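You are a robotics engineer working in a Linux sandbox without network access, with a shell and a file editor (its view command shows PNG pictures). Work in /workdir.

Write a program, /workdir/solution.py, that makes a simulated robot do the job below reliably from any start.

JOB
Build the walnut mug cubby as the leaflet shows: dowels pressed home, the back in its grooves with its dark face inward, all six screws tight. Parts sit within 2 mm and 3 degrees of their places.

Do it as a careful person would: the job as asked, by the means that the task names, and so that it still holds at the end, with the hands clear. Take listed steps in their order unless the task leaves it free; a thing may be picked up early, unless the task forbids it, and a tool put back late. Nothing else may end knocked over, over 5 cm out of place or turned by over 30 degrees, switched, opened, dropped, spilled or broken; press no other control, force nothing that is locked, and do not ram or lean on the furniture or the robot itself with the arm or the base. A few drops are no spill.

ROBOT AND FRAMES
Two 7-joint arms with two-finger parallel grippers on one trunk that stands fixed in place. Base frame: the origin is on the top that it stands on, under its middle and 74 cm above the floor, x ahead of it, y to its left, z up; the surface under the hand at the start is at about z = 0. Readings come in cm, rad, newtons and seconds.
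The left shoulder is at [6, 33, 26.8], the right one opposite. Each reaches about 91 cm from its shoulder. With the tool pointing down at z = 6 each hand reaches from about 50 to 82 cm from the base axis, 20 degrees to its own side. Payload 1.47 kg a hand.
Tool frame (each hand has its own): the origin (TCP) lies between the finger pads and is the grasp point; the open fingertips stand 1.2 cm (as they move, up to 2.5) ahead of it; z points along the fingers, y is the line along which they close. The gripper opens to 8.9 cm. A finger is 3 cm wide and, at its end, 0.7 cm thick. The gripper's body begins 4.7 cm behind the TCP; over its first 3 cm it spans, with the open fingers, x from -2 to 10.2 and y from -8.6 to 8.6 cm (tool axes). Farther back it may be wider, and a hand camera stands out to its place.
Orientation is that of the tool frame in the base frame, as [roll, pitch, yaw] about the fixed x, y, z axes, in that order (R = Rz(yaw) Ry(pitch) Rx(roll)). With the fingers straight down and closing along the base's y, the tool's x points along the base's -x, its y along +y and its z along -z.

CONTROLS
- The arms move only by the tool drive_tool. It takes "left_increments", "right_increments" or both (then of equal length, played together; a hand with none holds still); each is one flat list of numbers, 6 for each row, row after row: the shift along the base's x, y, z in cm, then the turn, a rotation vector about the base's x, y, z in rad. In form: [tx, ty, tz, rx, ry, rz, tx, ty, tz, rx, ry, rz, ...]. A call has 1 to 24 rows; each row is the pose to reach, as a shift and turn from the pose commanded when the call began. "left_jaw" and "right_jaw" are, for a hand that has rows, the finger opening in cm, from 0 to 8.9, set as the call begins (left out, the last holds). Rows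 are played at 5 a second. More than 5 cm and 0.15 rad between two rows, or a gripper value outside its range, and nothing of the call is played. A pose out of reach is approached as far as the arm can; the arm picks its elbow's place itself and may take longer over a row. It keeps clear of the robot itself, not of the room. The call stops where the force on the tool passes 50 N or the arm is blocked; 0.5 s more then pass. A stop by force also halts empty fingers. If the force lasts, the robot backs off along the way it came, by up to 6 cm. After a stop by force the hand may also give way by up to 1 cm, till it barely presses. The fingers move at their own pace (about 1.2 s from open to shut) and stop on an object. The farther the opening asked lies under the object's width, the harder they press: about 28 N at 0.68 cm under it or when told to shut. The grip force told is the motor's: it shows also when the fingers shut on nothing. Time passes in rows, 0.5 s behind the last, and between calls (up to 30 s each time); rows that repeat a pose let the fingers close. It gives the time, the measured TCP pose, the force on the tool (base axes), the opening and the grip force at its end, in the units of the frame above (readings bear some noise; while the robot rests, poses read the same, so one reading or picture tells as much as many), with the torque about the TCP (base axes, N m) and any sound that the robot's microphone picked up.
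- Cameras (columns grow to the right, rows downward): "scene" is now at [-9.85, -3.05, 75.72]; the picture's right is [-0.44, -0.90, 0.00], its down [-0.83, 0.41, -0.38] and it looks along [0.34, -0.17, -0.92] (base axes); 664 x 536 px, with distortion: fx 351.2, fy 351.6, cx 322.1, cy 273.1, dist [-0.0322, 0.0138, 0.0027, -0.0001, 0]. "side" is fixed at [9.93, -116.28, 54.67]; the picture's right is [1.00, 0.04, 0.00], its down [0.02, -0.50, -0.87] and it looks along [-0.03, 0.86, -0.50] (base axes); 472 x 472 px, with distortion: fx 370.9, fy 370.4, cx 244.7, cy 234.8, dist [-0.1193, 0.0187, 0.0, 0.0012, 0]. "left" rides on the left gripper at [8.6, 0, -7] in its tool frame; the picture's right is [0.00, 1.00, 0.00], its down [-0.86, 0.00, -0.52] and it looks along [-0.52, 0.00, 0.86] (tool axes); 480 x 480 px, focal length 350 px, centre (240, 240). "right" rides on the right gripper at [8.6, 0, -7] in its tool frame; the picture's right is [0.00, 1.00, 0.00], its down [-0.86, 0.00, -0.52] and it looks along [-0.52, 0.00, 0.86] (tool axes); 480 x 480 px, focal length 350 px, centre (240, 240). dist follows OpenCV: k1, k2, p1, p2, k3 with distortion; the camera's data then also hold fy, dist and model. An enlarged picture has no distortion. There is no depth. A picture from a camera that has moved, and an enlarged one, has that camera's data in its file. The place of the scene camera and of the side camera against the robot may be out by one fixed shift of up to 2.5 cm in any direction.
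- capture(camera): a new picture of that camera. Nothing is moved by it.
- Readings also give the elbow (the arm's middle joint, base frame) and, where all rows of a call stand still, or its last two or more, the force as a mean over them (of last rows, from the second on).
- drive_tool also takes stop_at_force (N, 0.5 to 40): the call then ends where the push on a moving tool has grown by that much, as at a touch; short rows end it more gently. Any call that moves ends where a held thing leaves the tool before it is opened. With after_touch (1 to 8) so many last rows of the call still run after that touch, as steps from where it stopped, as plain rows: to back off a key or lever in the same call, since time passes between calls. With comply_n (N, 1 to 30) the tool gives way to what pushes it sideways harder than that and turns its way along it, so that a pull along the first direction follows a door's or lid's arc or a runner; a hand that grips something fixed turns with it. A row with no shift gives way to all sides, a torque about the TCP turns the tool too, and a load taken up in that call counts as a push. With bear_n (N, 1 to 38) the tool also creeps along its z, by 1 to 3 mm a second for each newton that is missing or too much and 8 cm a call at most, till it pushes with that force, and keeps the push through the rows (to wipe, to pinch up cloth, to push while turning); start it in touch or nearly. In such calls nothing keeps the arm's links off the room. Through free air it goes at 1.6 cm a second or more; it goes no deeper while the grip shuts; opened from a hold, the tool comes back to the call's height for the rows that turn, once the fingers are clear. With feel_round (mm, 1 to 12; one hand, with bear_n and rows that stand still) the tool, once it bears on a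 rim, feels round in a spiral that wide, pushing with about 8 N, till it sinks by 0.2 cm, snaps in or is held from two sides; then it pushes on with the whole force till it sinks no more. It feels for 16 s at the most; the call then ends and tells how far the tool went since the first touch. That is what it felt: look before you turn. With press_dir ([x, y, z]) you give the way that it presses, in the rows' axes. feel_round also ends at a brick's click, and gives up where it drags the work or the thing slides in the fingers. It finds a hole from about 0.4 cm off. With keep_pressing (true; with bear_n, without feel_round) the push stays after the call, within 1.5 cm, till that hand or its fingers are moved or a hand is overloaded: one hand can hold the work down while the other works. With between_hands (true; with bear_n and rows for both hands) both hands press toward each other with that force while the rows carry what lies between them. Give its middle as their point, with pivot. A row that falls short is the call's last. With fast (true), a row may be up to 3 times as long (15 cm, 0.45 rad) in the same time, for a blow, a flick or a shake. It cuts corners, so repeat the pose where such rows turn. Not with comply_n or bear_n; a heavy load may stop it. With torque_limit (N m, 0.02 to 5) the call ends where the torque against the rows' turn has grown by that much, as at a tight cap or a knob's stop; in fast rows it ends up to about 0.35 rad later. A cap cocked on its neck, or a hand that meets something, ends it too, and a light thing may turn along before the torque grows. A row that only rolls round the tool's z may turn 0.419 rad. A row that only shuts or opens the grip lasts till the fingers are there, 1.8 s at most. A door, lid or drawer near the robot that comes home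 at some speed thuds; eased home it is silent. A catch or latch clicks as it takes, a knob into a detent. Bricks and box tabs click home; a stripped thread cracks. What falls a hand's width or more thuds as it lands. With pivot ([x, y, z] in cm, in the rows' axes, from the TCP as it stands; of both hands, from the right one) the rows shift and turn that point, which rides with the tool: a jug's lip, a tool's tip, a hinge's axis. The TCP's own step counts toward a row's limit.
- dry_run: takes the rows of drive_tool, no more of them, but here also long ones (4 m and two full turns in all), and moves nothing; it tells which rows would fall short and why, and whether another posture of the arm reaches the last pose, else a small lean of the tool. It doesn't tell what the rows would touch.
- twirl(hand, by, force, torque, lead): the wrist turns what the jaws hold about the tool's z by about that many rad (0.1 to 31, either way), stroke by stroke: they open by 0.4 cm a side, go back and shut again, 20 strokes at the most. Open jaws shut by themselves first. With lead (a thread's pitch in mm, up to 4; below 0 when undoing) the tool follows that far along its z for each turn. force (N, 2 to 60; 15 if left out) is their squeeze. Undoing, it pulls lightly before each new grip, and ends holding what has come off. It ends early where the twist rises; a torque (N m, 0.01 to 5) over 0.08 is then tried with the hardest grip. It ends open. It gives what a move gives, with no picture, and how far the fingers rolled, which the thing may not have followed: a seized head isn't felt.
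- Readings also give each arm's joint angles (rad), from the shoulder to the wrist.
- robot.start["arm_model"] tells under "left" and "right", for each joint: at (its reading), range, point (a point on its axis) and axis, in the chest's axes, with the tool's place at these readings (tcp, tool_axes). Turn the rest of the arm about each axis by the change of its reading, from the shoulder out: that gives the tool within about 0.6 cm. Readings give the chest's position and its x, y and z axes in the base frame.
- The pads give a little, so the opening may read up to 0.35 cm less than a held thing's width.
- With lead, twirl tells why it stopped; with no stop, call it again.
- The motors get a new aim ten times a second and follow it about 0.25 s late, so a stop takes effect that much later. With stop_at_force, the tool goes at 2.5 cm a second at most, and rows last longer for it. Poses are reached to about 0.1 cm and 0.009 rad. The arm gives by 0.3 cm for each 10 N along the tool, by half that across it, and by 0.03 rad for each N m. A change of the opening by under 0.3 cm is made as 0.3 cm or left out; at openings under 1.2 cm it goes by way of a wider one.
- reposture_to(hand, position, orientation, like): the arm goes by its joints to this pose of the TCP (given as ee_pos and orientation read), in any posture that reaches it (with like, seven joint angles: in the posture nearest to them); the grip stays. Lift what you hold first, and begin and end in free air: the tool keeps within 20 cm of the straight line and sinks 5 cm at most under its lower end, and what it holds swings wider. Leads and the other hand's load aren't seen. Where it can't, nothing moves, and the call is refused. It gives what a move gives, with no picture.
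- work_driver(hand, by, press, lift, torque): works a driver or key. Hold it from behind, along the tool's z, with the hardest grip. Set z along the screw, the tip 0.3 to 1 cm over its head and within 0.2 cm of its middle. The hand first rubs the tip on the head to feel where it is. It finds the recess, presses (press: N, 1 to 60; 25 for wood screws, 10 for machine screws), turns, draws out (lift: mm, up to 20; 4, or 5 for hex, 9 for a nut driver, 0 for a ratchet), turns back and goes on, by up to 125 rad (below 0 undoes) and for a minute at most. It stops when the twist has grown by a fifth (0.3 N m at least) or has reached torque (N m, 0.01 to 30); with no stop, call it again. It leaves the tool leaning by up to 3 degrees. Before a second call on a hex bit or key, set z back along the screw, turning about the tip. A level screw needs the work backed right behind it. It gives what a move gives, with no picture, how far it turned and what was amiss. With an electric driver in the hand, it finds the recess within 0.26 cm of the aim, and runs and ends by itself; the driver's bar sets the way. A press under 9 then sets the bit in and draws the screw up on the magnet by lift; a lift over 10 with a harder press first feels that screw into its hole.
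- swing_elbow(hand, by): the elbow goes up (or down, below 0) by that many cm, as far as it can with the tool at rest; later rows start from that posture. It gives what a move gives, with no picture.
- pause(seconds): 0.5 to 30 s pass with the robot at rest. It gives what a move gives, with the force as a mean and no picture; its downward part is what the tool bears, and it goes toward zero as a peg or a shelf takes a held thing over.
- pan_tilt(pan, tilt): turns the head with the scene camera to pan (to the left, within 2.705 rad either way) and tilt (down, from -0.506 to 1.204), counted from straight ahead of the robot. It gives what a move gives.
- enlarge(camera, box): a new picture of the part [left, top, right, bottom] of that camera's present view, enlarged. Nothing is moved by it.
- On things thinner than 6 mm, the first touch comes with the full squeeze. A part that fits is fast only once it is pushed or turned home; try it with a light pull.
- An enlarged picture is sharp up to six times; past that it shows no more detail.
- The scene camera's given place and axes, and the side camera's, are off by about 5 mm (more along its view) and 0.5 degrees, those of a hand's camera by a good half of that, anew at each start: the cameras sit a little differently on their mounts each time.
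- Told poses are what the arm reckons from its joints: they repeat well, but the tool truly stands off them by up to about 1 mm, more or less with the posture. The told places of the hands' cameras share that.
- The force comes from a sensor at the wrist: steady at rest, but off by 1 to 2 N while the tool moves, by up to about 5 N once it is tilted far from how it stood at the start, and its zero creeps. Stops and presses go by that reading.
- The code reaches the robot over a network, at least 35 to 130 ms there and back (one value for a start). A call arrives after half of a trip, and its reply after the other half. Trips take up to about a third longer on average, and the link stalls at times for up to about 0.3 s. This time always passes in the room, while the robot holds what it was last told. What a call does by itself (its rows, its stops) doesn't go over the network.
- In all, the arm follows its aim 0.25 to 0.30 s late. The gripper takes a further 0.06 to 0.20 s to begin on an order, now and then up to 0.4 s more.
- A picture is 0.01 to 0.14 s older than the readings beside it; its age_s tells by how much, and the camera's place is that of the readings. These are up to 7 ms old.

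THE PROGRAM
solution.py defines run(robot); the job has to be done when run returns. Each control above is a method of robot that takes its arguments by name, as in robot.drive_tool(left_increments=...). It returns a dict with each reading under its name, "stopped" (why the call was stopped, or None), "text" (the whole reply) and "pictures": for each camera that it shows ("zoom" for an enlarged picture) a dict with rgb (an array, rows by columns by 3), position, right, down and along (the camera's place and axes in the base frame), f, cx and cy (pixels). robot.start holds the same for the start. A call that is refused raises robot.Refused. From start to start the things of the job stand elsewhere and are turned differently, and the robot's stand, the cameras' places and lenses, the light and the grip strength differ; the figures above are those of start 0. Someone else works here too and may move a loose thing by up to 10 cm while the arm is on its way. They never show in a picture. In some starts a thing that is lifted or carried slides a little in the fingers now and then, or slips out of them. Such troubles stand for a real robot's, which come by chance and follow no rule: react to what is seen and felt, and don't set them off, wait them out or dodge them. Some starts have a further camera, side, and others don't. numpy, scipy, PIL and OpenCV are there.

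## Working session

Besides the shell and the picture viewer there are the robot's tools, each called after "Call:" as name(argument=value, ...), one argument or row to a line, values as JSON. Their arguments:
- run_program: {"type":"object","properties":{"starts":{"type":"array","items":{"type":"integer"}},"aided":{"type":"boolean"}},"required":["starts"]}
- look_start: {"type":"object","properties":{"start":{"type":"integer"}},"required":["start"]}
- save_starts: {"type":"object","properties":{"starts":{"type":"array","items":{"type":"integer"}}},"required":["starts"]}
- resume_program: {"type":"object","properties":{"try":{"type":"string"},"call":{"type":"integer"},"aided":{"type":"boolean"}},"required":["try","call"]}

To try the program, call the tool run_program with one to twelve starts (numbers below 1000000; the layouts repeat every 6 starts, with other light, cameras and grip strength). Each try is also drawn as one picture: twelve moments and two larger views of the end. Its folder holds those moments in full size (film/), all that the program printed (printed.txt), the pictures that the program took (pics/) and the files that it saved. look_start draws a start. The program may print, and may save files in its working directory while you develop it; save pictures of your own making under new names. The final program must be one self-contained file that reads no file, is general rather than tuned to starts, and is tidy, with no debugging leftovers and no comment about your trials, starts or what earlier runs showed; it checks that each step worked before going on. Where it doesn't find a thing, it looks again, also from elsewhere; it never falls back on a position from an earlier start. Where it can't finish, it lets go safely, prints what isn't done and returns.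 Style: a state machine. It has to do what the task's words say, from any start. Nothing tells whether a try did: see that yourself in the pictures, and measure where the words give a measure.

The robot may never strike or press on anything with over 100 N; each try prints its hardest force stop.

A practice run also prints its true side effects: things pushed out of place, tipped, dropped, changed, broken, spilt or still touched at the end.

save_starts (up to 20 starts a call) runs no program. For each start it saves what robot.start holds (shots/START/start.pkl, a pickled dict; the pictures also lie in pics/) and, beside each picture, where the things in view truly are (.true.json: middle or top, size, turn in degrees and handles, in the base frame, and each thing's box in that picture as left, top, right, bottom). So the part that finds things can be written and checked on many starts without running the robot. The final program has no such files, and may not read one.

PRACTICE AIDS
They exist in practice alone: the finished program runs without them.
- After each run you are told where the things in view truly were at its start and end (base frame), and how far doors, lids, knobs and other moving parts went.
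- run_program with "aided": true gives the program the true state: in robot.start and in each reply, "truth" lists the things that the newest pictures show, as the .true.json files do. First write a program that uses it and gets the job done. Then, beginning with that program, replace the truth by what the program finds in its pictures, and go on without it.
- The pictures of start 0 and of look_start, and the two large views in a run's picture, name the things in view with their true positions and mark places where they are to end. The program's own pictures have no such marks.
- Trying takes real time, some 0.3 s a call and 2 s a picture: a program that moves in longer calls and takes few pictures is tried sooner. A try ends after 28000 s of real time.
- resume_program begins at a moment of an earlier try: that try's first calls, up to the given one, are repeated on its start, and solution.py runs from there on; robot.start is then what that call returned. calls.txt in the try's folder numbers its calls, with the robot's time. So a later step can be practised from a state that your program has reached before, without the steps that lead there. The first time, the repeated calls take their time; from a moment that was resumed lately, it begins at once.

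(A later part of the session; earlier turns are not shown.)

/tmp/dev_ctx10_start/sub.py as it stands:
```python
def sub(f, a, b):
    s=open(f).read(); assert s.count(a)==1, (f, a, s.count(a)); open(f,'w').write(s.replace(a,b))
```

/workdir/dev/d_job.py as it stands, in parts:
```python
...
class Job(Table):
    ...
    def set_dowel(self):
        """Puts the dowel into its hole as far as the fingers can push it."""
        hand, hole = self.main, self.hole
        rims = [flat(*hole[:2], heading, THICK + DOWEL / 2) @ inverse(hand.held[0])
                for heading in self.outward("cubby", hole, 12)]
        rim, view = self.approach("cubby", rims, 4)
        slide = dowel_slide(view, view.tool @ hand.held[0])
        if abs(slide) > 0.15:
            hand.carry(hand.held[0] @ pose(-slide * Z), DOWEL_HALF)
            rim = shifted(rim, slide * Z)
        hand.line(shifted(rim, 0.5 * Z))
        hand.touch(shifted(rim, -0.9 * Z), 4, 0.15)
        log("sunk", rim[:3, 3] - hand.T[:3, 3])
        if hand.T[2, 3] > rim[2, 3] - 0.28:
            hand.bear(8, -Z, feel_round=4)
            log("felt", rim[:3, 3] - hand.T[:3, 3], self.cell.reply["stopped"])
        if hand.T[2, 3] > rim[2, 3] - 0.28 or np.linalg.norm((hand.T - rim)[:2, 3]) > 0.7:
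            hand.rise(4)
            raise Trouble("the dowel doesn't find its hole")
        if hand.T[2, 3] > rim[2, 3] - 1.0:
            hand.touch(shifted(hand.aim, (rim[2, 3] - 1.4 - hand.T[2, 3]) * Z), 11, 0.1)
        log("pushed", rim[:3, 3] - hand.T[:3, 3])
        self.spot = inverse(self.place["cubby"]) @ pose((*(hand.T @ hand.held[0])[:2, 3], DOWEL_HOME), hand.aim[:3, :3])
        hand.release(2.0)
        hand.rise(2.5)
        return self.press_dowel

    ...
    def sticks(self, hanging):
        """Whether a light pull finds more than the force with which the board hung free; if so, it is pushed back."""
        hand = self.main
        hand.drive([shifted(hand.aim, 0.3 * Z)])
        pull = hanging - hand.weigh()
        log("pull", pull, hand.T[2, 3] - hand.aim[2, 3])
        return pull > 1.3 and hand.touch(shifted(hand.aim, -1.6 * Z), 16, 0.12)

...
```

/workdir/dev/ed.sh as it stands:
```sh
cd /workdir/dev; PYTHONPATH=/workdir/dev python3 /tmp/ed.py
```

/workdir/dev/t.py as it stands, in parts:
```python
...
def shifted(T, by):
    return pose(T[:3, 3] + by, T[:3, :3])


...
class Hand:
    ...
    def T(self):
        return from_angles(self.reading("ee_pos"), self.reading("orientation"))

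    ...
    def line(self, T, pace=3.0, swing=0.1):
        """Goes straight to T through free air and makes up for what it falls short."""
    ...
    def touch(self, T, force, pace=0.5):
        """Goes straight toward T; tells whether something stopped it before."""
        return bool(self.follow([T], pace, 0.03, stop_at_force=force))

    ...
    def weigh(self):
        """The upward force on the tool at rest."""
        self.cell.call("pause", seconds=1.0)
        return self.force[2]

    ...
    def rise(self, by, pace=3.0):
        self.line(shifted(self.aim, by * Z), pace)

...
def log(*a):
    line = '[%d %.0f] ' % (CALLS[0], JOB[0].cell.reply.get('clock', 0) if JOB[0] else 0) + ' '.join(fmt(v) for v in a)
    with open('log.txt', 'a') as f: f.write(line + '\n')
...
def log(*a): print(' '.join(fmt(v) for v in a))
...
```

View /workdir/pics/m.png

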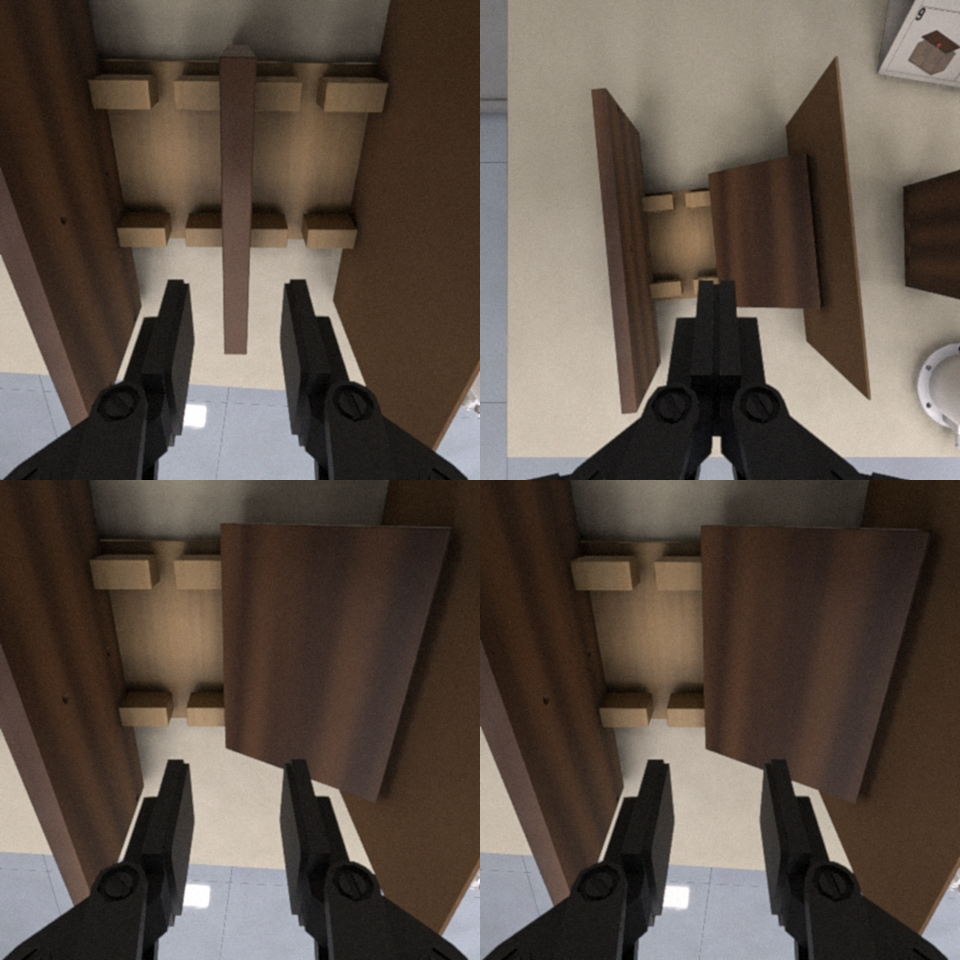

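```bash
cd /workdir/runs; python3 - <<'E'
import glob,re,numpy as np
rows=[]
for f in sorted(glob.glob('06[5-9]_*/log.txt')+glob.glob('07*_*/log.txt')):
    L=open(f).read().split('\n'); sl=None
    for i,l in enumerate(L):
        if 'dowel slide' in l: sl=l.split()[4:6]
        if '] sunk' in l:
            v=[float(x) for x in re.findall(r'-?\d+\.?\d*(?:e-?\d+)?',l.split('sunk')[1])]
            nxt=[x for x in L[i+1:i+5] if '] felt' in x or '] pushed' in x or 'TROUBLE' in x]
            rows.append((f,sl,v,nxt))
z=np.array([r[2][2] for r in rows]); print(len(z), np.histogram(z,np.arange(-.3,1.0,.05)))
for f,sl,v,n in rows:
    if v[2]<.28: print(f[:11],sl,v,[x.split('] ',1)[1][:42] for x in n])
E
grep -h -B6 -A1 "holstered" 075_start80/log.txt | cut -c1-170; echo; grep -h holstered 075_*/log.txt 068_*/log.txt | cut -c1-150
```

```text
521 (array([ 15,   0,   5,   0,  16,   1,  25,   1,  11,   5,  26,   6,  24,
        67, 104,  65,  31,  20,   9,   2,   5,   0,   2,   0,   8]), array([-3.00000000e-01, -2.50000000e-01, -2.00000000e-01, -1.50000000e-01,
       -1.00000000e-01, -5.00000000e-02, -5.55111512e-17,  5.00000000e-02,
        1.00000000e-01,  1.50000000e-01,  2.00000000e-01,  2.50000000e-01,
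        3.00000000e-01,  3.50000000e-01,  4.00000000e-01,  4.50000000e-01,
        5.00000000e-01,  5.50000000e-01,  6.00000000e-01,  6.50000000e-01,
        7.00000000e-01,  7.50000000e-01,  8.00000000e-01,  8.50000000e-01,
        9.00000000e-01,  9.50000000e-01]))
065_start19 ['0.18', '0.553'] [-0.058, 0.043, 0.19] ['felt [ 0.322 -0.197  1.44 ] stopped in row', 'pushed [ 0.322 -0.197  1.44 ]']
065_start25 ['0.14', '0.653'] [-0.107, -0.008, 0.02] ['felt [0.263 0.072 1.85 ] stopped in row 10', 'pushed [0.263 0.072 1.85 ]']
065_start26 ['-0.04', '0.552'] [-0.102, -0.024, 0.21] ['felt [0.208 0.036 0.8  ] stopped in row 10', 'pushed [0.208 0.036 0.96 ]']
066_start28 ['-0.16', '0.879'] [0.056, 0.028, 0.18] ['felt [0.036 0.128 1.73 ] None', 'pushed [0.036 0.128 1.73 ]']
066_start32 ['-0.02', '0.76'] [0.042, -0.014, 0.2] ['felt [-0.448 -0.054  1.47 ] None', 'pushed [-0.448 -0.054  1.47 ]']
066_start35 ['0.18', '0.502'] [0.001, -0.016, 0.2] ['felt [ 0.101 -0.086  0.93 ] stopped in row', 'pushed [ 0.131 -0.066  1.01 ]']
066_start35 ['0.12', '0.648'] [-0.034, -0.032, 0.03] ['felt [0.216 0.028 1.24 ] stopped in row 10', 'pushed [0.216 0.028 1.24 ]']
067_start39 ['0.12', '0.537'] [-0.021, 0.088, 0.01] ['felt [ 0.249 -0.002  0.75 ] stopped in row', 'pushed [0.239 0.008 0.8  ]']
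067_start39 ['0.06', '0.6'] [1.3, 1.34, -0.1, 1.0, -2.9] []
067_start39 ['0.06', '0.6'] [2.3, 1.88, -0.1, 1.0, -2.4] []
067_start39 ['0.06', '0.6'] [0.8, 0.83, -0.1, 0.6, -3.1] []
067_start39 ['0.06', '0.6'] [1.3, 1.28, -0.1, 0.8, -3.1] []
067_start39 ['0.06', '0.6'] [2.3, 1.86, -0.7, 0.6, -2.1] []
067_start39 ['0.06', '0.6'] [0.8, 0.84, -0.5, 0.7, -3.2] []
067_start40 ['0.08', '1.06'] [0.004, -0.015, 0.09] ['felt [-0.206 -0.475  0.99 ] None', 'pushed [-0.266 -0.455  1.1  ]']
067_start40 ['0.14', '0.68'] [-0.017, -0.029, 0.18] ['felt [0.153 0.031 1.12 ] stopped in row 10', 'pushed [0.153 0.031 1.12 ]']
067_start40 ['0.14', '0.68'] [1.3, 1.3, 0.1, -0.1, -3.1] []
067_start40 ['0.14', '0.68'] [2.3, 1.9, 0.2, -0.1, -2.1] []
067_start40 ['0.14', '0.68'] [0.8, 0.73, 0.0, -0.5, -3.3] []
067_start40 ['0.14', '0.68'] [2.3, 1.85, 0.2, -0.1, -2.3] []
067_start41 ['-0.04', '1.06'] [0.052, -0.02, 0.01] ['felt [ 0.032 -0.22   1.13 ] stopped in row', 'pushed [ 0.032 -0.22   1.13 ]']
067_start42 ['0.12', '0.972'] [-0.139, 0.05, -0.01] ['felt [-0.479  0.02   1.21 ] stopped in row', 'pushed [-0.479  0.02   1.21 ]']
067_start42 ['0.04', '0.577'] [-0.035, -0.004, 0.2] ['felt [ 0.085 -0.074  1.76 ] stopped in row', 'pushed [ 0.085 -0.074  1.76 ]']
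067_start42 ['0.04', '0.577'] [1.3, 1.35, -0.3, -0.4, -2.7] []
067_start42 ['0.04', '0.577'] [2.3, 1.84, 0.0, -0.2, -1.6] []
067_start42 ['0.04', '0.577'] [0.8, 0.697, -0.2, -0.4, -2.1] []
067_start42 ['0.04', '0.577'] [1.3, 1.21, -0.3, -0.2, -2.2] []
067_start42 ['0.04', '0.577'] [2.3, 1.95, -0.2, -0.4, -1.4] []
067_start42 ['0.04', '0.577'] [0.8, 0.762, -0.4, -0.4, -2.1] []
067_start43 ['0.1', '0.611'] [1.3, 1.38, -0.4, -0.5, -3.4] []
067_start43 ['0.1', '0.611'] [2.3, 1.92, -0.1, -0.4, -2.1] []
067_start43 ['0.1', '0.611'] [0.8, 0.759, -0.3, -0.3, -2.9] []
067_start43 ['0.1', '0.611'] [1.3, 1.28, -0.4, -0.4, -2.7] []
067_start43 ['0.1', '0.611'] [2.3, 1.94, -0.3, -0.3, -1.9] []
067_start43 ['0.1', '0.611'] [0.8, 0.79, -0.4, -0.1, -2.6] []
067_start44 ['0.18', '0.58'] [0.007, -0.02, 0.19] ['felt [0.047 0.2   1.36 ] stopped in row 10', 'pushed [0.047 0.2   1.36 ]']
067_start44 ['0.1', '0.683'] [-0.052, -0.06, 0.27] ['felt [-0.092 -0.04   1.4  ] stopped in row', 'pushed [-0.092 -0.04   1.4  ]']
067_start44 ['0.1', '0.683'] [1.3, 1.25, 0.0, -0.3, -3.0] []
067_start44 ['0.1', '0.683'] [2.3, 0.169, -0.3, -0.5, -1.7] ["TROUBLE drive_screw the screw doesn't find"]
067_start44 ['0.1', '0.683'] [2.3, 1.83, 0.0, -0.6, -3.3] []
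067_start44 ['0.1', '0.683'] [0.8, 0.748, 0.0, -0.5, -2.8] []
067_start44 ['0.1', '0.683'] [1.3, 1.36, 0.2, -0.3, -2.7] []
067_start45 ['-0.04', '0.789'] [0.8, 0.799, 0.2, 0.0, -3.3] []
067_start45 ['-0.04', '0.789'] [1.3, 0.189, 0.2, -0.1, -2.2] ["TROUBLE drive_screw the screw doesn't find"]
067_start46 ['0.16', '0.657'] [1.3, 1.26, -0.9, -0.9, -3.6] []
067_start46 ['0.16', '0.657'] [2.3, 1.93, -0.7, -0.4, -2.3] []
067_start46 ['0.16', '0.657'] [0.8, 0.787, -1.1, -1.2, -3.5] []
067_start46 ['0.16', '0.657'] [1.3, 1.31, -1.5, -0.5, -3.0] []
067_start46 ['0.16', '0.657'] [2.3, 1.88, -1.5, -0.9, -2.2] []
067_start46 ['0.16', '0.657'] [0.8, 0.714, -1.8, -0.6, -3.0] []
067_start47 ['0.14', '0.954'] [-0.098, -0.023, 0.03] ['felt [0.132 0.117 0.63 ] stopped in row 10', 'pushed [0.152 0.127 0.71 ]']
067_start47 ['-0.04', '0.655'] [1.3, 1.28, -0.8, 0.8, -3.1] []
067_start47 ['-0.04', '0.655'] [2.3, 1.87, -0.8, 0.7, -2.0] []
067_start47 ['-0.04', '0.655'] [0.8, 0.748, -0.4, 0.7, -2.8] []
067_start47 ['-0.04', '0.655'] [1.3, 1.27, -0.2, 0.8, -2.8] []
067_start47 ['-0.04', '0.655'] [2.3, 1.8, -0.3, 0.7, -2.1] []
067_start47 ['-0.04', '0.655'] [0.8, 0.799, -0.1, 1.2, -2.8] []
067_start48 ['0.12', '0.818'] [0.011, -0.065, 0.0] ['felt [0.511 0.085 0.98 ] stopped in row 10', 'pushed [0.461 0.035 1.06 ]']
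067_start48 ['0.14', '0.923'] [0.001, 0.017, 0.22] ['felt [ 0.571 -0.133  1.11 ] None', 'pushed [ 0.571 -0.133  1.11 ]']
067_start48 ['0.1', '0.521'] [2.3, 1.87, 0.1, -0.1, -2.0] []
067_start48 ['0.1', '0.521'] [0.8, 0.78, 0.2, -0.4, -3.1] []
067_start49 ['0.08', '0.663'] [1.3, 1.29, -0.2, 0.5, -3.7] []
067_start49 ['0.08', '0.663'] [2.3, 1.86, -0.3, 0.6, -2.6] []
067_start49 ['0.08', '0.663'] [0.8, 0.729, -0.2, 0.2, -3.5] []
067_start49 ['0.08', '0.663'] [1.3, 1.33, -0.3, 0.3, -3.6] []
067_start49 ['0.08', '0.663'] [2.3, 1.89, 0.0, 0.4, -2.5] []
067_start49 ['0.08', '0.663'] [0.8, 0.82, -0.5, 0.4, -3.7] []
067_start50 ['6.66e-16', '0.712'] [0.017, 0.058, 0.27] ['felt [ 0.157 -0.132  1.3  ] stopped in row', 'pushed [ 0.157 -0.132  1.3  ]']
067_start50 ['6.66e-16', '0.712'] [1.3, 1.23, -0.8, -0.4, -3.5] []
067_start50 ['6.66e-16', '0.712'] [2.3, 1.88, -1.0, -0.4, -2.5] []
067_start50 ['6.66e-16', '0.712'] [0.8, 0.796, -0.7, -0.1, -3.5] []
067_start50 ['6.66e-16', '0.712'] [1.3, 1.22, -0.7, -0.2, -3.5] []
067_start50 ['6.66e-16', '0.712'] [2.3, 1.89, -0.9, -0.4, -2.7] []
067_start50 ['6.66e-16', '0.712'] [0.8, 0.67, -0.7, -0.4, -3.8] []
068_start51 ['0.12', '0.691'] [1.94, 0.3, 0.2, -0.8, -0.023, 0.024, 1.939] []
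068_start51 ['0.12', '0.691'] [1.81, 0.3, 0.2, -1.0, -0.068, -0.004, 1.81] []
068_start51 ['0.12', '0.691'] [1.93, 0.8, 0.1, 0.0, -0.082, -0.036, 1.929] []
068_start51 ['0.12', '0.691'] [1.88, 0.7, -0.3, -0.4, -0.028, 0.0, 1.878] []
068_start52 ['0.04', '0.611'] [0.001, 0.013, 0.25] ['felt [ 0.131 -0.247  1.19 ] stopped in row', 'pushed [ 0.131 -0.247  1.19 ]']
068_start52 ['0.04', '0.577'] [1.93, 0.7, 0.2, -1.9, 0.055, -0.076, 1.93] []
068_start52 ['0.04', '0.577'] [1.89, 0.8, 0.1, -2.0, -0.02, -0.074, 1.889] []
068_start52 ['0.04', '0.577'] [1.91, 0.3, 0.0, -2.0, -0.034, -0.048, 1.91] []
068_start52 ['0.04', '0.577'] [1.94, 0.4, 0.2, -2.0, 0.048, -0.097, 1.941] []
068_start52 ['0.04', '0.577'] [1.99, 0.8, 0.2, -1.4, 0.044, -0.059, 1.993] []
068_start53 ['0.24', '0.664'] [-0.02, -0.009, 0.24] ['felt [-0.16  -0.039  0.87 ] stopped in row', 'pushed [-0.14  -0.029  1.03 ]']
068_start53 ['0.16', '0.736'] [-0.043, -0.12, 0.16] ['felt [0.027 0.16  1.44 ] stopped in row 10', 'pushed [0.027 0.16  1.44 ]']
068_start53 ['0.16', '0.739'] [1.6, 1.3, 0.0, -1.1, -0.103, -0.017, 1.598] []
068_start53 ['0.16', '0.739'] [1.84, 1.4, 0.0, -0.6, -0.011, 0.093, 1.836] []
068_start53 ['0.16', '0.739'] [1.79, 1.4, 0.1, 0.1, -0.125, 0.107, 1.788] []
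068_start53 ['0.16', '0.739'] [1.83, 1.5, 0.0, -0.4, -0.083, 0.034, 1.826] []
068_start53 ['0.16', '0.739'] [1.83, 1.8, 0.2, -0.7, -0.089, 0.042, 1.826] []
068_start54 ['0.14', '0.536'] [1.8, -0.5, -1.4, -2.6, -0.04, 0.018, 1.798] []
068_start54 ['0.14', '0.536'] [1.84, -0.5, -1.8, -2.4, -0.046, 0.043, 1.839] []
068_start54 ['0.14', '0.536'] [1.5, 0.1, -2.1, -3.0, -0.023, 0.043, 1.501] []
068_start54 ['0.14', '0.536'] [1.8, 0.3, -2.3, -3.2, -0.053, 0.024, 1.798] []
068_start54 ['0.14', '0.536'] [1.79, 0.2, -2.0, -3.3, 0.037, -0.003, 1.787] []
068_start54 ['0.14', '0.536'] [1.77, 0.0, -2.0, -2.9, -0.027, 0.032, 1.765] []
068_start55 ['0.02', '0.871'] [0.0, 0.109, 0.0] ['felt [-0.02  -0.011  0.77 ] stopped in row', 'pushed [ 0.09  -0.071  0.75 ]']
068_start55 ['0.06', '0.677'] [-0.096, -0.013, 0.0] ['felt [-0.056  0.147  0.74 ] stopped in row', 'pushed [0.074 0.087 0.79 ]']
068_start57 ['0.02', '0.714'] [1.91, 0.3, -0.7, -2.3, -0.033, -0.068, 1.911] []
068_start57 ['0.02', '0.714'] [1.89, 0.1, -0.1, -2.3, 0.008, 0.024, 1.888] []
068_start57 ['0.02', '0.714'] [1.83, 0.3, -0.4, -2.7, -0.036, -0.073, 1.828] []
068_start57 ['0.02', '0.714'] [1.91, 0.1, -0.6, -2.7, 0.019, -0.07, 1.908] []
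068_start57 ['0.02', '0.714'] [1.96, 0.1, -0.7, -3.1, 0.028, -0.043, 1.96] []
068_start57 ['0.02', '0.714'] [1.95, 0.5, -0.7, -2.5, -0.04, -0.011, 1.951] []
068_start58 ['0.1', '0.614'] [-0.011, 0.043, 0.27] ['felt [0.149 0.023 1.21 ] stopped in row 10', 'pushed [0.149 0.023 1.21 ]']
068_start60 ['0.08', '0.35'] [1.86, 0.6, -0.9, -2.2, 0.044, -0.003, 1.859] []
068_start60 ['0.08', '0.35'] [1.82, 0.9, -0.3, -2.4, -0.059, -0.049, 1.818] []
068_start60 ['0.08', '0.35'] [1.85, 0.3, -0.8, -2.2, -0.051, -0.061, 1.848] []
068_start60 ['0.08', '0.35'] [1.85, 0.2, -0.6, -2.3, 0.002, -0.008, 1.848] []
068_start60 ['0.08', '0.35'] [1.85, 0.7, -0.5, -2.5, -0.025, 0.004, 1.846] []
068_start60 ['0.08', '0.35'] [1.81, 0.5, -0.5, -2.3, -0.071, -0.019, 1.814] []
068_start62 ['0.22', '0.488'] [-0.043, -0.039, 0.21] ['felt [-0.223 -0.189  1.4  ] stopped in row', 'pushed [-0.223 -0.189  1.4  ]']
068_start62 ['0.1', '0.589'] [1.65, -0.4, -0.1, -2.2, -0.018, 0.002, 1.65] []
068_start62 ['0.1', '0.589'] [1.93, -0.3, -0.1, -2.4, -0.014, 0.058, 1.93] []
068_start62 ['0.1', '0.589'] [1.92, -0.3, -0.4, -2.1, 0.042, 0.058, 1.92] []
068_start62 ['0.1', '0.589'] [1.83, -0.6, -0.3, -2.3, 0.046, 0.077, 1.829] []
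068_start62 ['0.1', '0.589'] [1.84, -0.4, -0.5, -2.3, 0.023, 0.053, 1.838] []
068_start62 ['0.1', '0.589'] [1.83, 0.1, -0.4, -2.4, -0.001, 0.004, 1.829] []
075_start72 ['-0.1', '0.277'] [1.86, 1.2, 0.2, -2.7, -0.094, -0.062, 1.858] []
075_start72 ['-0.1', '0.277'] [1.89, 1.2, 0.1, -2.4, -0.064, -0.035, 1.889] []
075_start72 ['-0.1', '0.277'] [1.81, 1.2, -0.3, -2.6, -0.061, 0.051, 1.808] []
075_start72 ['-0.1', '0.277'] [1.86, 1.5, 0.1, -2.6, -0.079, 0.045, 1.859] []
075_start72 ['-0.1', '0.277'] [1.85, 0.9, 0.2, -1.9, -0.025, 0.043, 1.846] []
075_start75 ['0.06', '0.82'] [1.87, -1.2, -0.8, -2.1, 0.046, 0.001, 1.87] []
075_start75 ['0.06', '0.82'] [1.88, 0.1, 0.1, -2.1, 0.041, -0.009, 1.88] []
075_start75 ['0.06', '0.82'] [1.61, -0.2, -0.4, -2.6, -0.005, -0.043, 1.608] []
075_start75 ['0.06', '0.82'] [1.91, 0.0, -0.4, -2.6, -0.067, 0.086, 1.908] []
075_start75 ['0.06', '0.82'] [1.95, -0.1, -0.1, -2.4, 0.001, -0.006, 1.95] []
075_start75 ['0.06', '0.82'] [1.96, -0.2, -0.4, -2.2, -0.049, 0.026, 1.961] []
075_start76 ['0.04', '0.551'] [-0.021, -0.008, 0.24] ['felt [0.059 0.002 1.59 ] stopped in row 10', 'pushed [0.059 0.002 1.59 ]']
075_start76 ['0.02', '0.655'] [1.68, 0.9, -0.7, -3.2, 0.076, 0.064, 1.68] []
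075_start76 ['0.02', '0.655'] [1.93, 0.7, -0.8, -2.5, 0.058, 0.035, 1.93] []
075_start76 ['0.02', '0.655'] [1.66, 0.8, -1.0, -2.5, 0.05, 0.064, 1.66] []
075_start76 ['0.02', '0.655'] [1.95, 1.2, -0.7, -2.2, 0.061, -0.001, 1.951] []
075_start76 ['0.02', '0.655'] [1.99, 1.0, -0.6, -2.8, -0.01, 0.013, 1.992] []
075_start76 ['0.02', '0.655'] [2.02, 1.4, -0.8, -2.4, 0.011, -0.034, 2.024] []
075_start77 ['0.12', '0.627'] [1.63, -0.4, -0.3, -2.2, -0.021, -0.032, 1.63] []
075_start77 ['0.12', '0.627'] [1.89, -0.3, -0.4, -1.8, -0.041, -0.022, 1.89] []
075_start77 ['0.12', '0.627'] [1.63, -0.6, -0.3, -2.0, -0.044, 0.021, 1.63] []
075_start77 ['0.12', '0.627'] [1.84, -0.5, -0.4, -2.2, -0.074, 0.013, 1.836] []
075_start77 ['0.12', '0.627'] [1.85, -0.4, -0.7, -2.0, -0.133, 0.02, 1.852] []
075_start77 ['0.12', '0.627'] [1.89, -0.3, -0.6, -2.4, -0.106, -0.001, 1.89] []
075_start78 ['0.02', '0.409'] [1.59, 1.2, 0.0, -3.4, -0.039, -0.025, 1.59] []
075_start79 ['0.16', '0.57'] [1.65, 0.0, -0.1, -1.1, -0.022, -0.067, 1.65] []
075_start79 ['0.16', '0.57'] [1.89, 0.2, 0.0, -1.2, 0.002, 0.012, 1.889] []
075_start79 ['0.16', '0.57'] [1.85, -0.2, -0.1, -1.0, 0.037, -0.019, 1.85] []
075_start79 ['0.16', '0.57'] [1.92, 0.5, 0.1, -0.2, -0.068, -0.07, 1.92] []
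075_start79 ['0.16', '0.57'] [1.9, 0.6, 0.1, -1.1, -0.012, -0.002, 1.9] []
075_start80 ['0.02', '0.591'] [1.9, 0.1, -0.1, -2.8, 0.055, -0.005, 1.899] []
075_start80 ['0.02', '0.591'] [1.9, 0.1, -0.3, -2.9, -0.021, 0.047, 1.899] []
075_start80 ['0.02', '0.591'] [1.82, 0.1, -0.4, -2.7, 0.077, -0.004, 1.819] []
075_start80 ['0.02', '0.591'] [1.9, -0.3, -0.6, -2.8, 0.016, 0.111, 1.899] []
075_start80 ['0.02', '0.591'] [1.84, -0.4, -0.7, -3.2, 0.042, 0.024, 1.841] []
075_start80 ['0.02', '0.591'] [1.85, -0.4, -0.4, -3.0, -0.02, 0.043, 1.848] []
075_start81 ['0.08', '0.617'] [1.89, -0.7, 0.0, -2.4, -0.011, 0.122, 1.89] []
075_start81 ['0.08', '0.617'] [1.86, -0.8, 0.0, -2.4, -0.052, 0.081, 1.859] []
075_start81 ['0.08', '0.617'] [1.89, -1.1, 0.0, -2.6, -0.062, 0.047, 1.889] []
075_start81 ['0.08', '0.617'] [1.9, -1.0, 0.2, -2.0, -0.035, 0.071, 1.899] []
075_start81 ['0.08', '0.617'] [1.92, -0.8, 0.2, -2.6, -0.075, 0.064, 1.918] []
075_start82 ['0.14', '0.601'] [-0.109, 0.051, 0.01] ['felt [ 0.141 -0.219  0.89 ] stopped in row', 'pushed [ 0.111 -0.219  0.98 ]']
075_start83 ['0.14', '1.15'] [0.004, 0.061, 0.21] ['felt [ 0.304 -0.419  1.04 ] None', 'pushed [ 0.304 -0.419  1.04 ]']
075_start83 ['-0.2', '0.784'] [-0.049, 0.099, 0.1] ['felt [ 0.091 -0.091  1.3  ] stopped in row', 'pushed [ 0.091 -0.091  1.3  ]']
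075_start83 ['-0.2', '0.784'] [1.91, 0.2, -0.1, -2.0, 0.03, 0.044, 1.91] []
075_start83 ['-0.2', '0.784'] [1.93, -0.8, -0.4, -2.0, -0.054, -0.009, 1.93] []
075_start83 ['-0.2', '0.784'] [1.9, -0.5, -0.1, -2.1, 0.015, -0.007, 1.899] []
075_start83 ['-0.2', '0.784'] [1.9, -0.7, 0.0, -2.1, 0.013, -0.055, 1.899] []
075_start83 ['-0.2', '0.784'] [1.88, -0.4, -0.1, -2.9, 0.022, -0.071, 1.879] []
075_start84 ['0.14', '0.744'] [0.02, 0.028, 0.23] ['felt [ 0.8   -0.232  1.06 ] None', "TROUBLE set_dowel the dowel doesn't find i"]
[1041 1993] mark 1.33e-15 0.9
[1041 1993] body 0 0 [ 0.     0.     0.     0.    -0.     0.001] 1 34
[1043 1996] hanging [-0.594  0.042  0.   ] 0.441 0.314 -0.107
[1043 1996] bit at (-0.80 0.06 19.98 | -0.16 -2.81 -0.00) [-0.024 -0.044  0.08 ] False
[1043 1996] spot [0.22  0.137] 0.812 16
[1046 1998]    miss [ 0.007  0.053 -0.   ] [ 0.043  0.07  -0.99 ]
[1047 2002] holstered -0.0698 [0.073 0.03  6.47 ] [-0.8  0.1  1.9]
[1052 2008] driver [ 31.126 -19.475] [4.092 4.119] 0.0252
--
[1175 2285] mark 1.33e-15 0.897
[1175 2285] body 0 0 [-0.     0.     0.     0.    -0.    -0.006] 1 37
[1177 2287] hanging [-0.575  0.048  0.   ] 0.429 0.289 -0.112
[1177 2287] bit at (-0.08 0.01 19.40 | -0.01 -1.04 0.00) [ 0.109 -0.054  0.09 ] False
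[1177 2287] spot [0.173 0.124] 0.875 16
[1180 2290]    miss [ 0.041  0.035 -0.   ] [ 0.048  0.039 -0.971]
[1181 2292] holstered 5.42 [0.058 0.02  0.979] [ 0.1 -0.9 -3.7]
[1182 2293] TROUBLE return_driver the driver doesn't go into its hole None
--
[1199 2308] body 0 0 [-0.     0.     0.     0.     0.    -0.006] 1 37
[1201 2310] hanging [-0.565  0.041  0.   ] 0.435 0.286 -0.106
[1201 2310] bit at (-0.08 0.01 19.40 | -0.00 -1.03 0.00) [ 0.109 -0.054  0.09 ] False
[1201 2310] spot [0.196 0.117] 0.875 16
[1204 2312]    miss [-0.069 -0.054 -0.   ] [-0.06  -0.022 -0.983]
[1207 2314]    miss [ 0.006  0.001 -0.   ] [ 0.02   0.048 -0.993]
[1208 2317] holstered 5.35 [0.02  0.068 1.047] [-0.1 -0.5 -3.9]
[1209 2318] TROUBLE return_driver the driver doesn't go into its hole None
--
[1229 2334] mark 1.33e-15 0.895
[1229 2334] body 0 0 [-0.     0.     0.     0.     0.    -0.006] 1 38
[1231 2337] hanging [-0.554  0.059  0.   ] 0.413 0.312 -0.0965
[1231 2337] bit at (-0.08 0.01 19.40 | -0.00 -1.03 0.00) [ 0.109 -0.054  0.09 ] False
[1231 2337] spot [0.199 0.074] 0.812 16
[1235 2340]    miss [-0.02 -0.04 -0.  ] [-0.01   0.04  -0.971]
[1236 2345] holstered 0.0114 [-0.13   0.011  6.389] [-0.4 -0.4 -2.5]
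[1241 2350] driver [ 30.585 -19.326] [4.117 4.091] 89.9

[1165 2243] holstered 0.0531 [-0.011 -0.013  6.347] [ 1.1  0.  -2.9]
[1125 2244] holstered -0.0909 [-0.03   0.002  6.491] [-0.7 -0.1 -2.5]
[1115 2285] holstered -0.145 [ 0.164 -0.006  6.545] [-0.4  0.2  1.8]
[1045 2032] holstered 0.0373 [-0.045 -0.044  6.363] [ 0.3 -0.4 -1.9]
[1134 2203] holstered 0.0199 [0.015 0.012 6.38 ] [-0.5 -0.1 -1.6]
[967 1877] holstered 0.0358 [-0.045  0.046  6.364] [ 2.2  0.9 -3.5]
[1153 2291] holstered 0.013 [-0.022  0.005  6.387] [ 1.4  0.9 -3.7]
[1091 2172] holstered -0.0309 [-0.007 -0.035  6.431] [ 0.6  0.3 -0.9]
[1047 2002] holstered -0.0698 [0.073 0.03  6.47 ] [-0.8  0.1  1.9]
[1181 2292] holstered 5.42 [0.058 0.02  0.979] [ 0.1 -0.9 -3.7]
[1208 2317] holstered 5.35 [0.02  0.068 1.047] [-0.1 -0.5 -3.9]
[1236 2345] holstered 0.0114 [-0.13   0.011  6.389] [-0.4 -0.4 -2.5]
[1200 2243] holstered -0.0597 [0.008 0.05  6.46 ] [-0.6  0.  -2.8]
[1017 2119] holstered -0.0615 [-0.073  0.008  6.461] [ 0.   0.2 -2.2]
[1115 2301] holstered 0.0691 [-0.083 -0.027  6.331] [-0.3  0.1 -2.5]
[1079 2095] holstered -0.00889 [ 0.031 -0.017  6.409] [-1.2 -0.2 -2.4]
[1172 2271] holstered 0.0413 [ 0.001 -0.011  6.359] [-0.8  0.4 -2.5]
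[1107 2081] holstered -0.019 [-0.103  0.039  6.419] [ 1.3 -0.4  0.2]
[1110 2146] holstered -0.0831 [ 0.073 -0.046  6.483] [ 0.   0.8 -1.7]
[1022 2045] holstered 0.0467 [-0.121 -0.006  6.353] [ 1.2 -0.1 -0.3]
[1116 2230] holstered -0.00164 [-0.027  0.095  6.402] [ 1.3  0.8 -0.3]
[1162 2250] holstered 0.0882 [-0.108 -0.044  6.312] [ 0.4 -1.  -2.9]
[1098 2184] holstered 0.0648 [-0.019 -0.043  6.335] [ 2.3  0.3 -2.9]
[1118 2228] holstered -0.121 [ 0.075 -0.063  6.521] [0.  1.3 2.4]
[1144 2144] holstered -0.0608 [-0.014  0.032  6.461] [ 0.1 -0.8 -2.5]
[1011 2011] holstered -0.0509 [-0.002  0.018  6.451] [-0.6  1.9  2. ]
[1103 2242] holstered 0.0206 [0.017 0.023 6.379] [ 0.3  1.  -3.5]
[1133 2231] holstered 0.0973 [0.005 0.046 6.303] [ 0.6 -0.7 -2. ]
[1033 1847] holstered -0.0302 [0.061 0.086 6.43 ] [-0.7  0.2  2.5]
[1224 2266] holstered 0.0427 [-0.068  0.01   6.357] [ 0.1 -0.7 -2.4]
```

```bash
cd /workdir/dev; sed -n 543,708p d_job.py; grep -n "^def dowel_slide" -A22 b_vision.py;  grep -n "^def spot_offset" -A28 b_vision.py
```

```text
    # the screws

    def fetch_driver(self):
        """Takes the driver from above, along the way it leans in its hole."""
        hand = self.main
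        self.find("block")
        hand.jaw(6.5)
        self.find_driver()
        T = self.place["driver"]
        if self.holster is None:
            self.holster = inverse(self.place["block"]) @ T
        top, foot = apply(T, DRIVER_TOP * Z), apply(self.place["block"] @ self.holster, BLOCK_TOP / 2 * Z)
        grip = aimed(top, foot - top, T[:3, 0]) @ pose(DRIVER_HOLD * Z)
        hand.travel(drawn_back(grip, 8), grip, shifted(grip, 21 * Z))
        hand.touch(grip, 6)
        if hand.T[2, 3] < grip[2, 3] + 0.5 and hand.grasp(4.2):
            standing = pose((hand.T[2, 3] - DRIVER_TIP) * Z)
            self.driver = self.see_driver(standing, 0.2, 0.002)
            if self.driver is not None:
                self.bit_error = (standing - self.driver)[2, 3] * Z
                log("bit at", self.driver, self.bit_error)
                del self.place["driver"], self.cell.boxes["driver"]
                self.carry_driver(False)
                return self.lift_driver
        hand.jaw(6.5)
        hand.rise(8)
        raise Trouble("the fingers don't get the driver")

    def lift_driver(self):
        hand = self.main
        for height, pace in ((12, 1.0), (21, 3.0)):
            hand.rise(max(height - apply(hand.T, self.tip)[2], 0), pace)
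        return self.next_step()

    @property
    def bit(self):
        """The pose of the driver's bit in the tool's frame."""
        return shifted(self.driver, self.bit_error)

    @property
    def tip(self):
        return self.bit[:3, 3]

    def carry_driver(self, screw_on):
        hand, self.screw_on = self.main, screw_on
        hand.carry(self.driver @ DRIVER_BODY[0], DRIVER_BODY[1])
        balls = ((9, 2.5), (6, 1), (4, 1), (2, 1), (0.5 - SCREW * screw_on, 0.5))
        hand.load = np.r_[hand.load, [(*apply(self.bit, -back * Z), radius) for back, radius in balls]]

    def see_driver(self, expected, shift, tilt):
        waist = apply(self.main.T @ expected, [(2.1, -2.1, -12.5), (2.1, 2.1, -12.5)])
        return driver_pose(self.main.look(), self.main.look(waist), expected, shift, tilt)

    def look_at_bit(self, *points):
        """Sees how the driver lies in the fingers, and whether a screw hangs on it; gives a close view."""
        driver = self.see_driver(self.driver, 0.001, 0.03)
        if driver is None:
            raise Trouble("the driver isn't seen in the hand")
        self.driver = driver
        view = self.main.look([*apply(self.main.T @ self.bit, [-5 * Z, 0 * Z]), *points], 2.2)
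        offset = hanging_screw(view, self.bit)
        if offset is not None:
            self.bit_error = self.bit_error + offset
        log("bit at", self.driver, self.bit_error, offset is not None)
        self.carry_driver(offset is not None)
        return view

    def bit_over(self, thing, point, above, headings=None, roll=0.0):
        """Takes the bit over a point of a thing; gives the pose that the bit is to have there, and a view of both."""
        bit = self.bit
        options = [flat(*point[:2], heading, point[2]) @ aimed((0, 0, 0), -Z, X) @ inverse(bit)
                   for heading in headings or self.outward(thing, point, 8)]
        T, _ = self.approach(thing, options, above, roll)
        return T @ bit, self.look_at_bit(apply(self.place[thing], point))

    def bit_to(self, T, above):
        """Takes the bit's tip over a pose, and makes up for what the arm misses it by."""
        hand = self.main
        hand.line(shifted(T, above * Z) @ inverse(self.bit))
        for _ in range(2):
            miss = (T[:3, 3] - apply(hand.look().tool, self.tip)) * (1, 1, 0)
            log("   miss", miss, (T[:3, 3] - apply(hand.T, self.tip)))
            if np.linalg.norm(miss) < 0.07:
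                break
            hand.drive([shifted(hand.aim, miss)])

    def lower_bit(self, height, force, pace):
        """Lowers the bit's tip to this height or to a touch; gives the height that it has then."""
        hand = self.main
        hand.touch(shifted(hand.aim, (height - apply(hand.T, self.tip)[2]) * Z), force, pace)
        return apply(hand.T, self.tip)[2]

    def work_driver(self, **options):
        """Lets the driver work, notes how and where it ended and draws it straight up."""
        hand = self.main
        self.stalled = bool(self.cell.call("work_driver", hand=hand.name, **options)["stopped"])
        hand.aim = self.worked = hand.T
        log("worked", self.cell.reply["stopped"], "bit at", apply(hand.T, self.tip), "yaw", yaw_of(hand.T), hand.q)
        hand.rise(5, 1.0)

    def fetch_screw(self):
        """Draws a screw out of the stand on the bit's magnet; a driver that has shifted much is first gripped anew."""
        slide, tilt = self.tip[2] + DRIVER_HOLD - DRIVER_LENGTH, np.linalg.norm(turn_vector(self.bit[:3, :3]))
        if not -0.4 < slide < 1.3 or tilt > 0.04:
            return self.return_driver
        self.screws.insert(0, self.screws.pop())
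        head = (*self.screws[0], SCREW_HEAD)
        T, view = self.bit_over("stand", head, 3.5 + SCREW * self.again, roll=SEEKING_TURN)
        if self.screw_on:
            self.screws.append(self.screws.pop(0))
            return self.drive_screw
        offset = screw_head(view, apply(self.place["stand"], head))
        if offset is None:
            raise Trouble("the screw isn't seen in the stand")
        self.bit_to(shifted(T, offset) @ self.nearby, 0.55)
        self.work_driver(by=1.0, press=6, lift=20)
        self.look_at_bit()
        if self.screw_on or not self.stalled:
            self.carry_driver(True)
            return self.drive_screw
        return self.return_driver if self.tries == 3 else self.fetch_screw

    def drive_screw(self):
        """Feels the hanging screw into its hole and drives it home."""
        hand = self.main
        T, _ = self.bit_over("cubby", np.add(self.hole, (0, 0, SCREW - RECESS)), 4)
        if not self.screw_on:
            return self.screw_dropped()
        self.bit_to(T @ self.nearby, 0.5)
        depth = T[2, 3] - self.lower_bit(T[2, 3] - 2.3, 4, 0.12)
        log("sunk", depth, hand.force, T[:3, 3] - apply(hand.T, self.tip))
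        if depth < 0.55:
            hand.rise(4, 0.5)
            raise Trouble("the screw doesn't find its hole")
        self.work_driver(by=60.0, press=25, lift=4)
        return self.check_screw

    def screw_dropped(self):
        print("A screw is missing from the bit.")
        return self.fetch_screw

    def check_screw(self):
        """A screw is tight when the driver came to a stand with it and its head lies flush in the top."""
        hole = apply(self.place["cubby"], self.hole)
        view = self.look_at_bit(hole)
        if self.screw_on:
            return self.drive_screw
        ended, height = apply(self.worked, self.tip)[2] - TOP, head_height(view, hole)
        log("head", height, "ended", ended, (hole - apply(self.worked, self.tip)) @ self.worked[:3, :3])
        home = self.stalled and ended < 0.3
        if not home or height is None or height > 0.4:
            T, view = self.bit_over("cubby", self.hole, 8)
            height = head_height(view, T[:3, 3])
            log("head again", height)
            if height is None:
                return self.screw_dropped()
            if not home or height > 0.4:
                self.bit_to(T, height + 1)
                self.lower_bit(TOP - RECESS, 4, 0.15)
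                self.main.rise(0.7)
                self.work_driver(by=60.0, press=30, lift=4)
                return self.check_screw
        del self.screws[0]
        self.filled.append(self.hole)
        return self.next_step()

294:def dowel_slide(view, T):
295-    """How much lower than the pose T says the end of a held dowel is seen."""
296-    slide = np.arange(-0.8, 1.6, 0.02)
297-    end = np.outer(slide + DOWEL / 2 + 0.12, -Z)
298-    yellow = np.mean([sample(view.yellow, view.project(apply(T, end + y * Y))) for y in (-0.1, 0, 0.1)], 0)
299-    fall = -ndimage.gaussian_filter1d(yellow, 4, order=1, mode="nearest") / 0.02
300-    log("dowel slide", slide[np.argmax(fall)], fall.max())
301-    return slide[np.argmax(fall)] if fall.max() > 0.35 else 0.0
302-
303-
304-def mark_slide(view, bit):
305-    """How far the driver has slid along itself from this pose in the tool, by the cross on its upper end; or None."""
306-    grid = np.mgrid[-0.7:0.71:0.04, -0.7:0.71:0.04, 0:1].reshape(3, -1).T - DRIVER_LENGTH * Z
307-    near, far = np.sort(np.abs(grid[:, :2]), 1).T
308-    cross, slides, matches = (near < 0.11) & (far < 0.5), np.arange(-1.5, 3, 0.01), []
309-    for slide in slides:
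310-        pixels = view.project(apply(view.tool @ bit, grid + slide * Z))
311-        inside = view.inside(pixels, 1)
312-        matches.append(inside.mean() > 0.7 and np.corrcoef(cross[inside], sample(view.unyellow, pixels[inside]))[0, 1])
313-    log("mark", slides[np.argmax(matches)], max(matches))
314-    return slides[np.argmax(matches)] if max(matches) > 0.6 else None
315-
316-
363:def spot_offset(view, point, radius, image):
364-    """How far from a point a round spot is seen, which is lower in the image than what is around it; or None."""
365-    rim = Sighting(view, lambda n: pose((*n[:2], 0)), rings=ring_outline(point, radius), image=image)
366-    fit = Fit([rim], (0.2, 0.2), 0.5)
367-    log("spot", fit.numbers, fit.support, rim.expected)
368-    return np.r_[fit.numbers, 0] if fit.support > 0.6 else None
369-
370-
371-def screw_head(view, point):
372-    return spot_offset(view, point, HEAD_RADIUS, 100 * view.red)
373-
374-
375-def head_height(view, hole):
376-    """How far over the mouth of a hole a screw's head is seen; or None."""
377-    offsets = {height: screw_head(view, hole + height * Z) for height in np.arange(10) * 0.3}
378-    seen = [height for height, off in offsets.items() if off is not None]
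379-    return min(seen, key=lambda height: np.linalg.norm(offsets[height]), default=None)
```

```bash
cd /workdir/dev; cat > /tmp/ed.py <<'E'
from sub import sub
sub('d_job.py', '''        if abs(slide) > 0.15:
''', '''        if abs(slide) > 0.3:
''')
sub('d_job.py', '''        hand.line(shifted(rim, 0.5 * Z))
        hand.touch(shifted(rim, -0.9 * Z), 4, 0.15)
''', '''        hand.line(shifted(rim, 0.5 * Z))
        hanging = hand.weigh()
        hand.touch(shifted(rim, -0.9 * Z), 4, 0.15)
''')
sub('d_job.py', '''        if hand.T[2, 3] > rim[2, 3] - 0.28 or np.linalg.norm((hand.T - rim)[:2, 3]) > 0.7:
            hand.rise(4)
''', '''        sunk = hand.T[2, 3] < rim[2, 3] - 0.28 and np.linalg.norm((hand.T - rim)[:2, 3]) < 0.7
        if not sunk and not self.sticks(hanging):
            hand.rise(4, 1.0)
''')
sub('d_job.py', '''than the force with which the board hung free''', '''than the force with which the part hung free''')
E
./ed.sh; cat e1.py; cat xp.py | sed -n 1,80p
```

```text
RESUME[0] = ('068_start59/s/0316_lift_board.pkl', 'lift_board')
HEIGHTS = [4, 9, 15, 22]
def lift(s):
    if not HEIGHTS: print('all drops recovered'); return None
    h = s.main; h.rise(HEIGHTS.pop(0), 1.0); h.jaw(2.6); h.jaw(0)
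lift.__name__ = 'lift_board'
Job.lift_board = lift

import pickle, time, os, traceback
from PIL import Image
np.set_printoptions(precision=3, suppress=True, linewidth=200)
CALLS = [0]; LOG = []; JOB = [None]
class Rob:
    def __init__(s, r): s.r = r; s.start = dict(r.start); s.start.setdefault('arm_model', MODEL); s.Refused = r.Refused
    def __getattr__(s, n):
        def f(**k):
            try: r = getattr(s.r, n)(**k)
            except s.r.Refused as e:
                log('REFUSED', n, e); raise
            CALLS[0] += 1
            if r.get('sound') or r.get('heard'): log('SOUND', r.get('sound'), r.get('heard'))
            if r.get('stopped') and 'changed by as' not in r['stopped']: log('STOP', n, r['stopped'][:200], r['left_wrist_force'], r['right_wrist_force'])
            return r
        return f
def fmt(v):
    if isinstance(v, np.ndarray) and v.shape == (4, 4):
        if abs(v[2, 2] - 1) < 1e-9: return '(%.2f %.2f %.2f | %.2f)' % (*v[:3, 3], np.degrees(yaw_of(v)))
        return '(%.2f %.2f %.2f | %.2f %.2f %.2f)' % (*v[:3, 3], *np.degrees(turn_vector(v[:3, :3])))
    if isinstance(v, (float, np.floating)): return '%.3g' % v
    if isinstance(v, (list, tuple)) and v and isinstance(v[0], (float, np.floating)): return str(np.array(v))
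    return str(v)
def log(*a):
    line = '[%d %.0f] ' % (CALLS[0], JOB[0].cell.reply.get('clock', 0) if JOB[0] else 0) + ' '.join(fmt(v) for v in a)
    with open('log.txt', 'a') as f: f.write(line + '\n')
def say(h, tag=''):
    r = h.cell.reply; n = h.name
    log(tag, 'p', h.T[:3, 3], 'F', r[n + '_wrist_force'], 'M', r[n + '_ft_torque'], 'open', r[n + '_opening'], r[n + '_grasp_force'], {k: str(v)[:300 if k != 'stopped' else 70] for k, v in r.items() if not k.startswith(('left', 'right', 'chest', 'head', 'text', 'truth', 'pictures', 'stopped in', 'stops so', 'clock')) and v})
def shot(c, cam, name, at=None, size=None):
    r = c.call('capture', camera=cam); p = r['pictures'][cam]
    if at is not None:
        v = np.array(at) - p['position']; d = v @ p['along']
        u, w = p['cx'] + p['f'] * (v @ p['right']) / d, p['cy'] + p['f'] * (v @ p['down']) / d; s = size * p['f'] / d / 2
        H, W = p['rgb'].shape[:2]; s = min(s, min(H, W) / 2 - 1); u = np.clip(u, s, W - s); w = np.clip(w, s, H - s)
        r = c.call('enlarge', camera=cam, box=[int(u - s), int(w - s), int(u + s), int(w + s)]); p = r['pictures']['zoom']
    Image.fromarray(p['rgb']).save(name + '.png')
    return r
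def tr(r, name, near=None, d=3):
    for t in r.get('truth', []):
        if name in t['name'] and (near is None or np.linalg.norm(np.array(t['centre']) - near) < d): log('   truth', t['name'], t['centre'], t.get('yaw'), t.get('tilt'), t.get('foot_top_z'))
_look = Hand.look
def _lk(s, *a, **k):
    v = _look(s, *a, **k); os.makedirs('v', exist_ok=True); v.call = CALLS[0]
    pickle.dump(((v.picture, s.camera_error, s.table_colour, s.opening), freeze(JOB[0])), open('v/%04d.pkl' % CALLS[0], 'wb')); return v
Hand.look = _lk
_sweep = Hand.sweep
def _sw(s, goal):
    r = _sweep(s, goal)
    if not r: log('sweep', s.name, r, 'want', goal.round(2), 'got', s.q.round(2), s.cell.reply.get('stopped'))
    return r
Hand.sweep = _sw
def freeze(j):
    d = {k: v for k, v in j.__dict__.items() if k not in ('cell', 'main', 'far', 'survey', 'pending', 'lost')}
    return pickle.dumps(dict(job=d, main=j.main.name, boxes=j.cell.boxes, calls=CALLS[0], reply={k: v for k, v in j.cell.reply.items() if k != 'pictures'},
        hands=[{k: v for k, v in h.__dict__.items() if k not in ('cell', 'arm')} for h in j.cell.hands]))
def thaw(j, blob):
    d = pickle.loads(blob); d['job'].pop('again', 0); j.__dict__.update(d['job']); j.cell.boxes = d['boxes']; j.cell.boxes['wall'] = WALL; CALLS[0] = d['calls']
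    for h, v in zip(j.cell.hands, d['hands']): h.__dict__.update(v)
    j.main, j.far = j.cell.hands if d['main'] == 'left' else j.cell.hands[::-1]
    return d
def keep(j, name):
    log('KEEP', name); open('state_%s.pkl' % name, 'wb').write(freeze(j))
RESUME = [None]
_init = Job.__init__
def _ini(s, robot):
    JOB[0] = None; _init(s, Rob(robot)); JOB[0] = s
    if RESUME[0]:
        blob = open('/workdir/runs/' + RESUME[0][0], 'rb').read(); thaw(s, blob); s.visits.clear(); s.survey = getattr(s, RESUME[0][1])
Job.__init__ = _ini
_enter = Job.enter
T0 = time.time()
def _en(s, state):
    log('STATE', state.__name__, s.part, s.hole, 'real %d' % (time.time() - T0))
    os.makedirs('s', exist_ok=True); open('s/%04d_%s.pkl' % (CALLS[0], state.__name__), 'wb').write(freeze(s))
    return _enter(s, state)
Job.enter = _en
```

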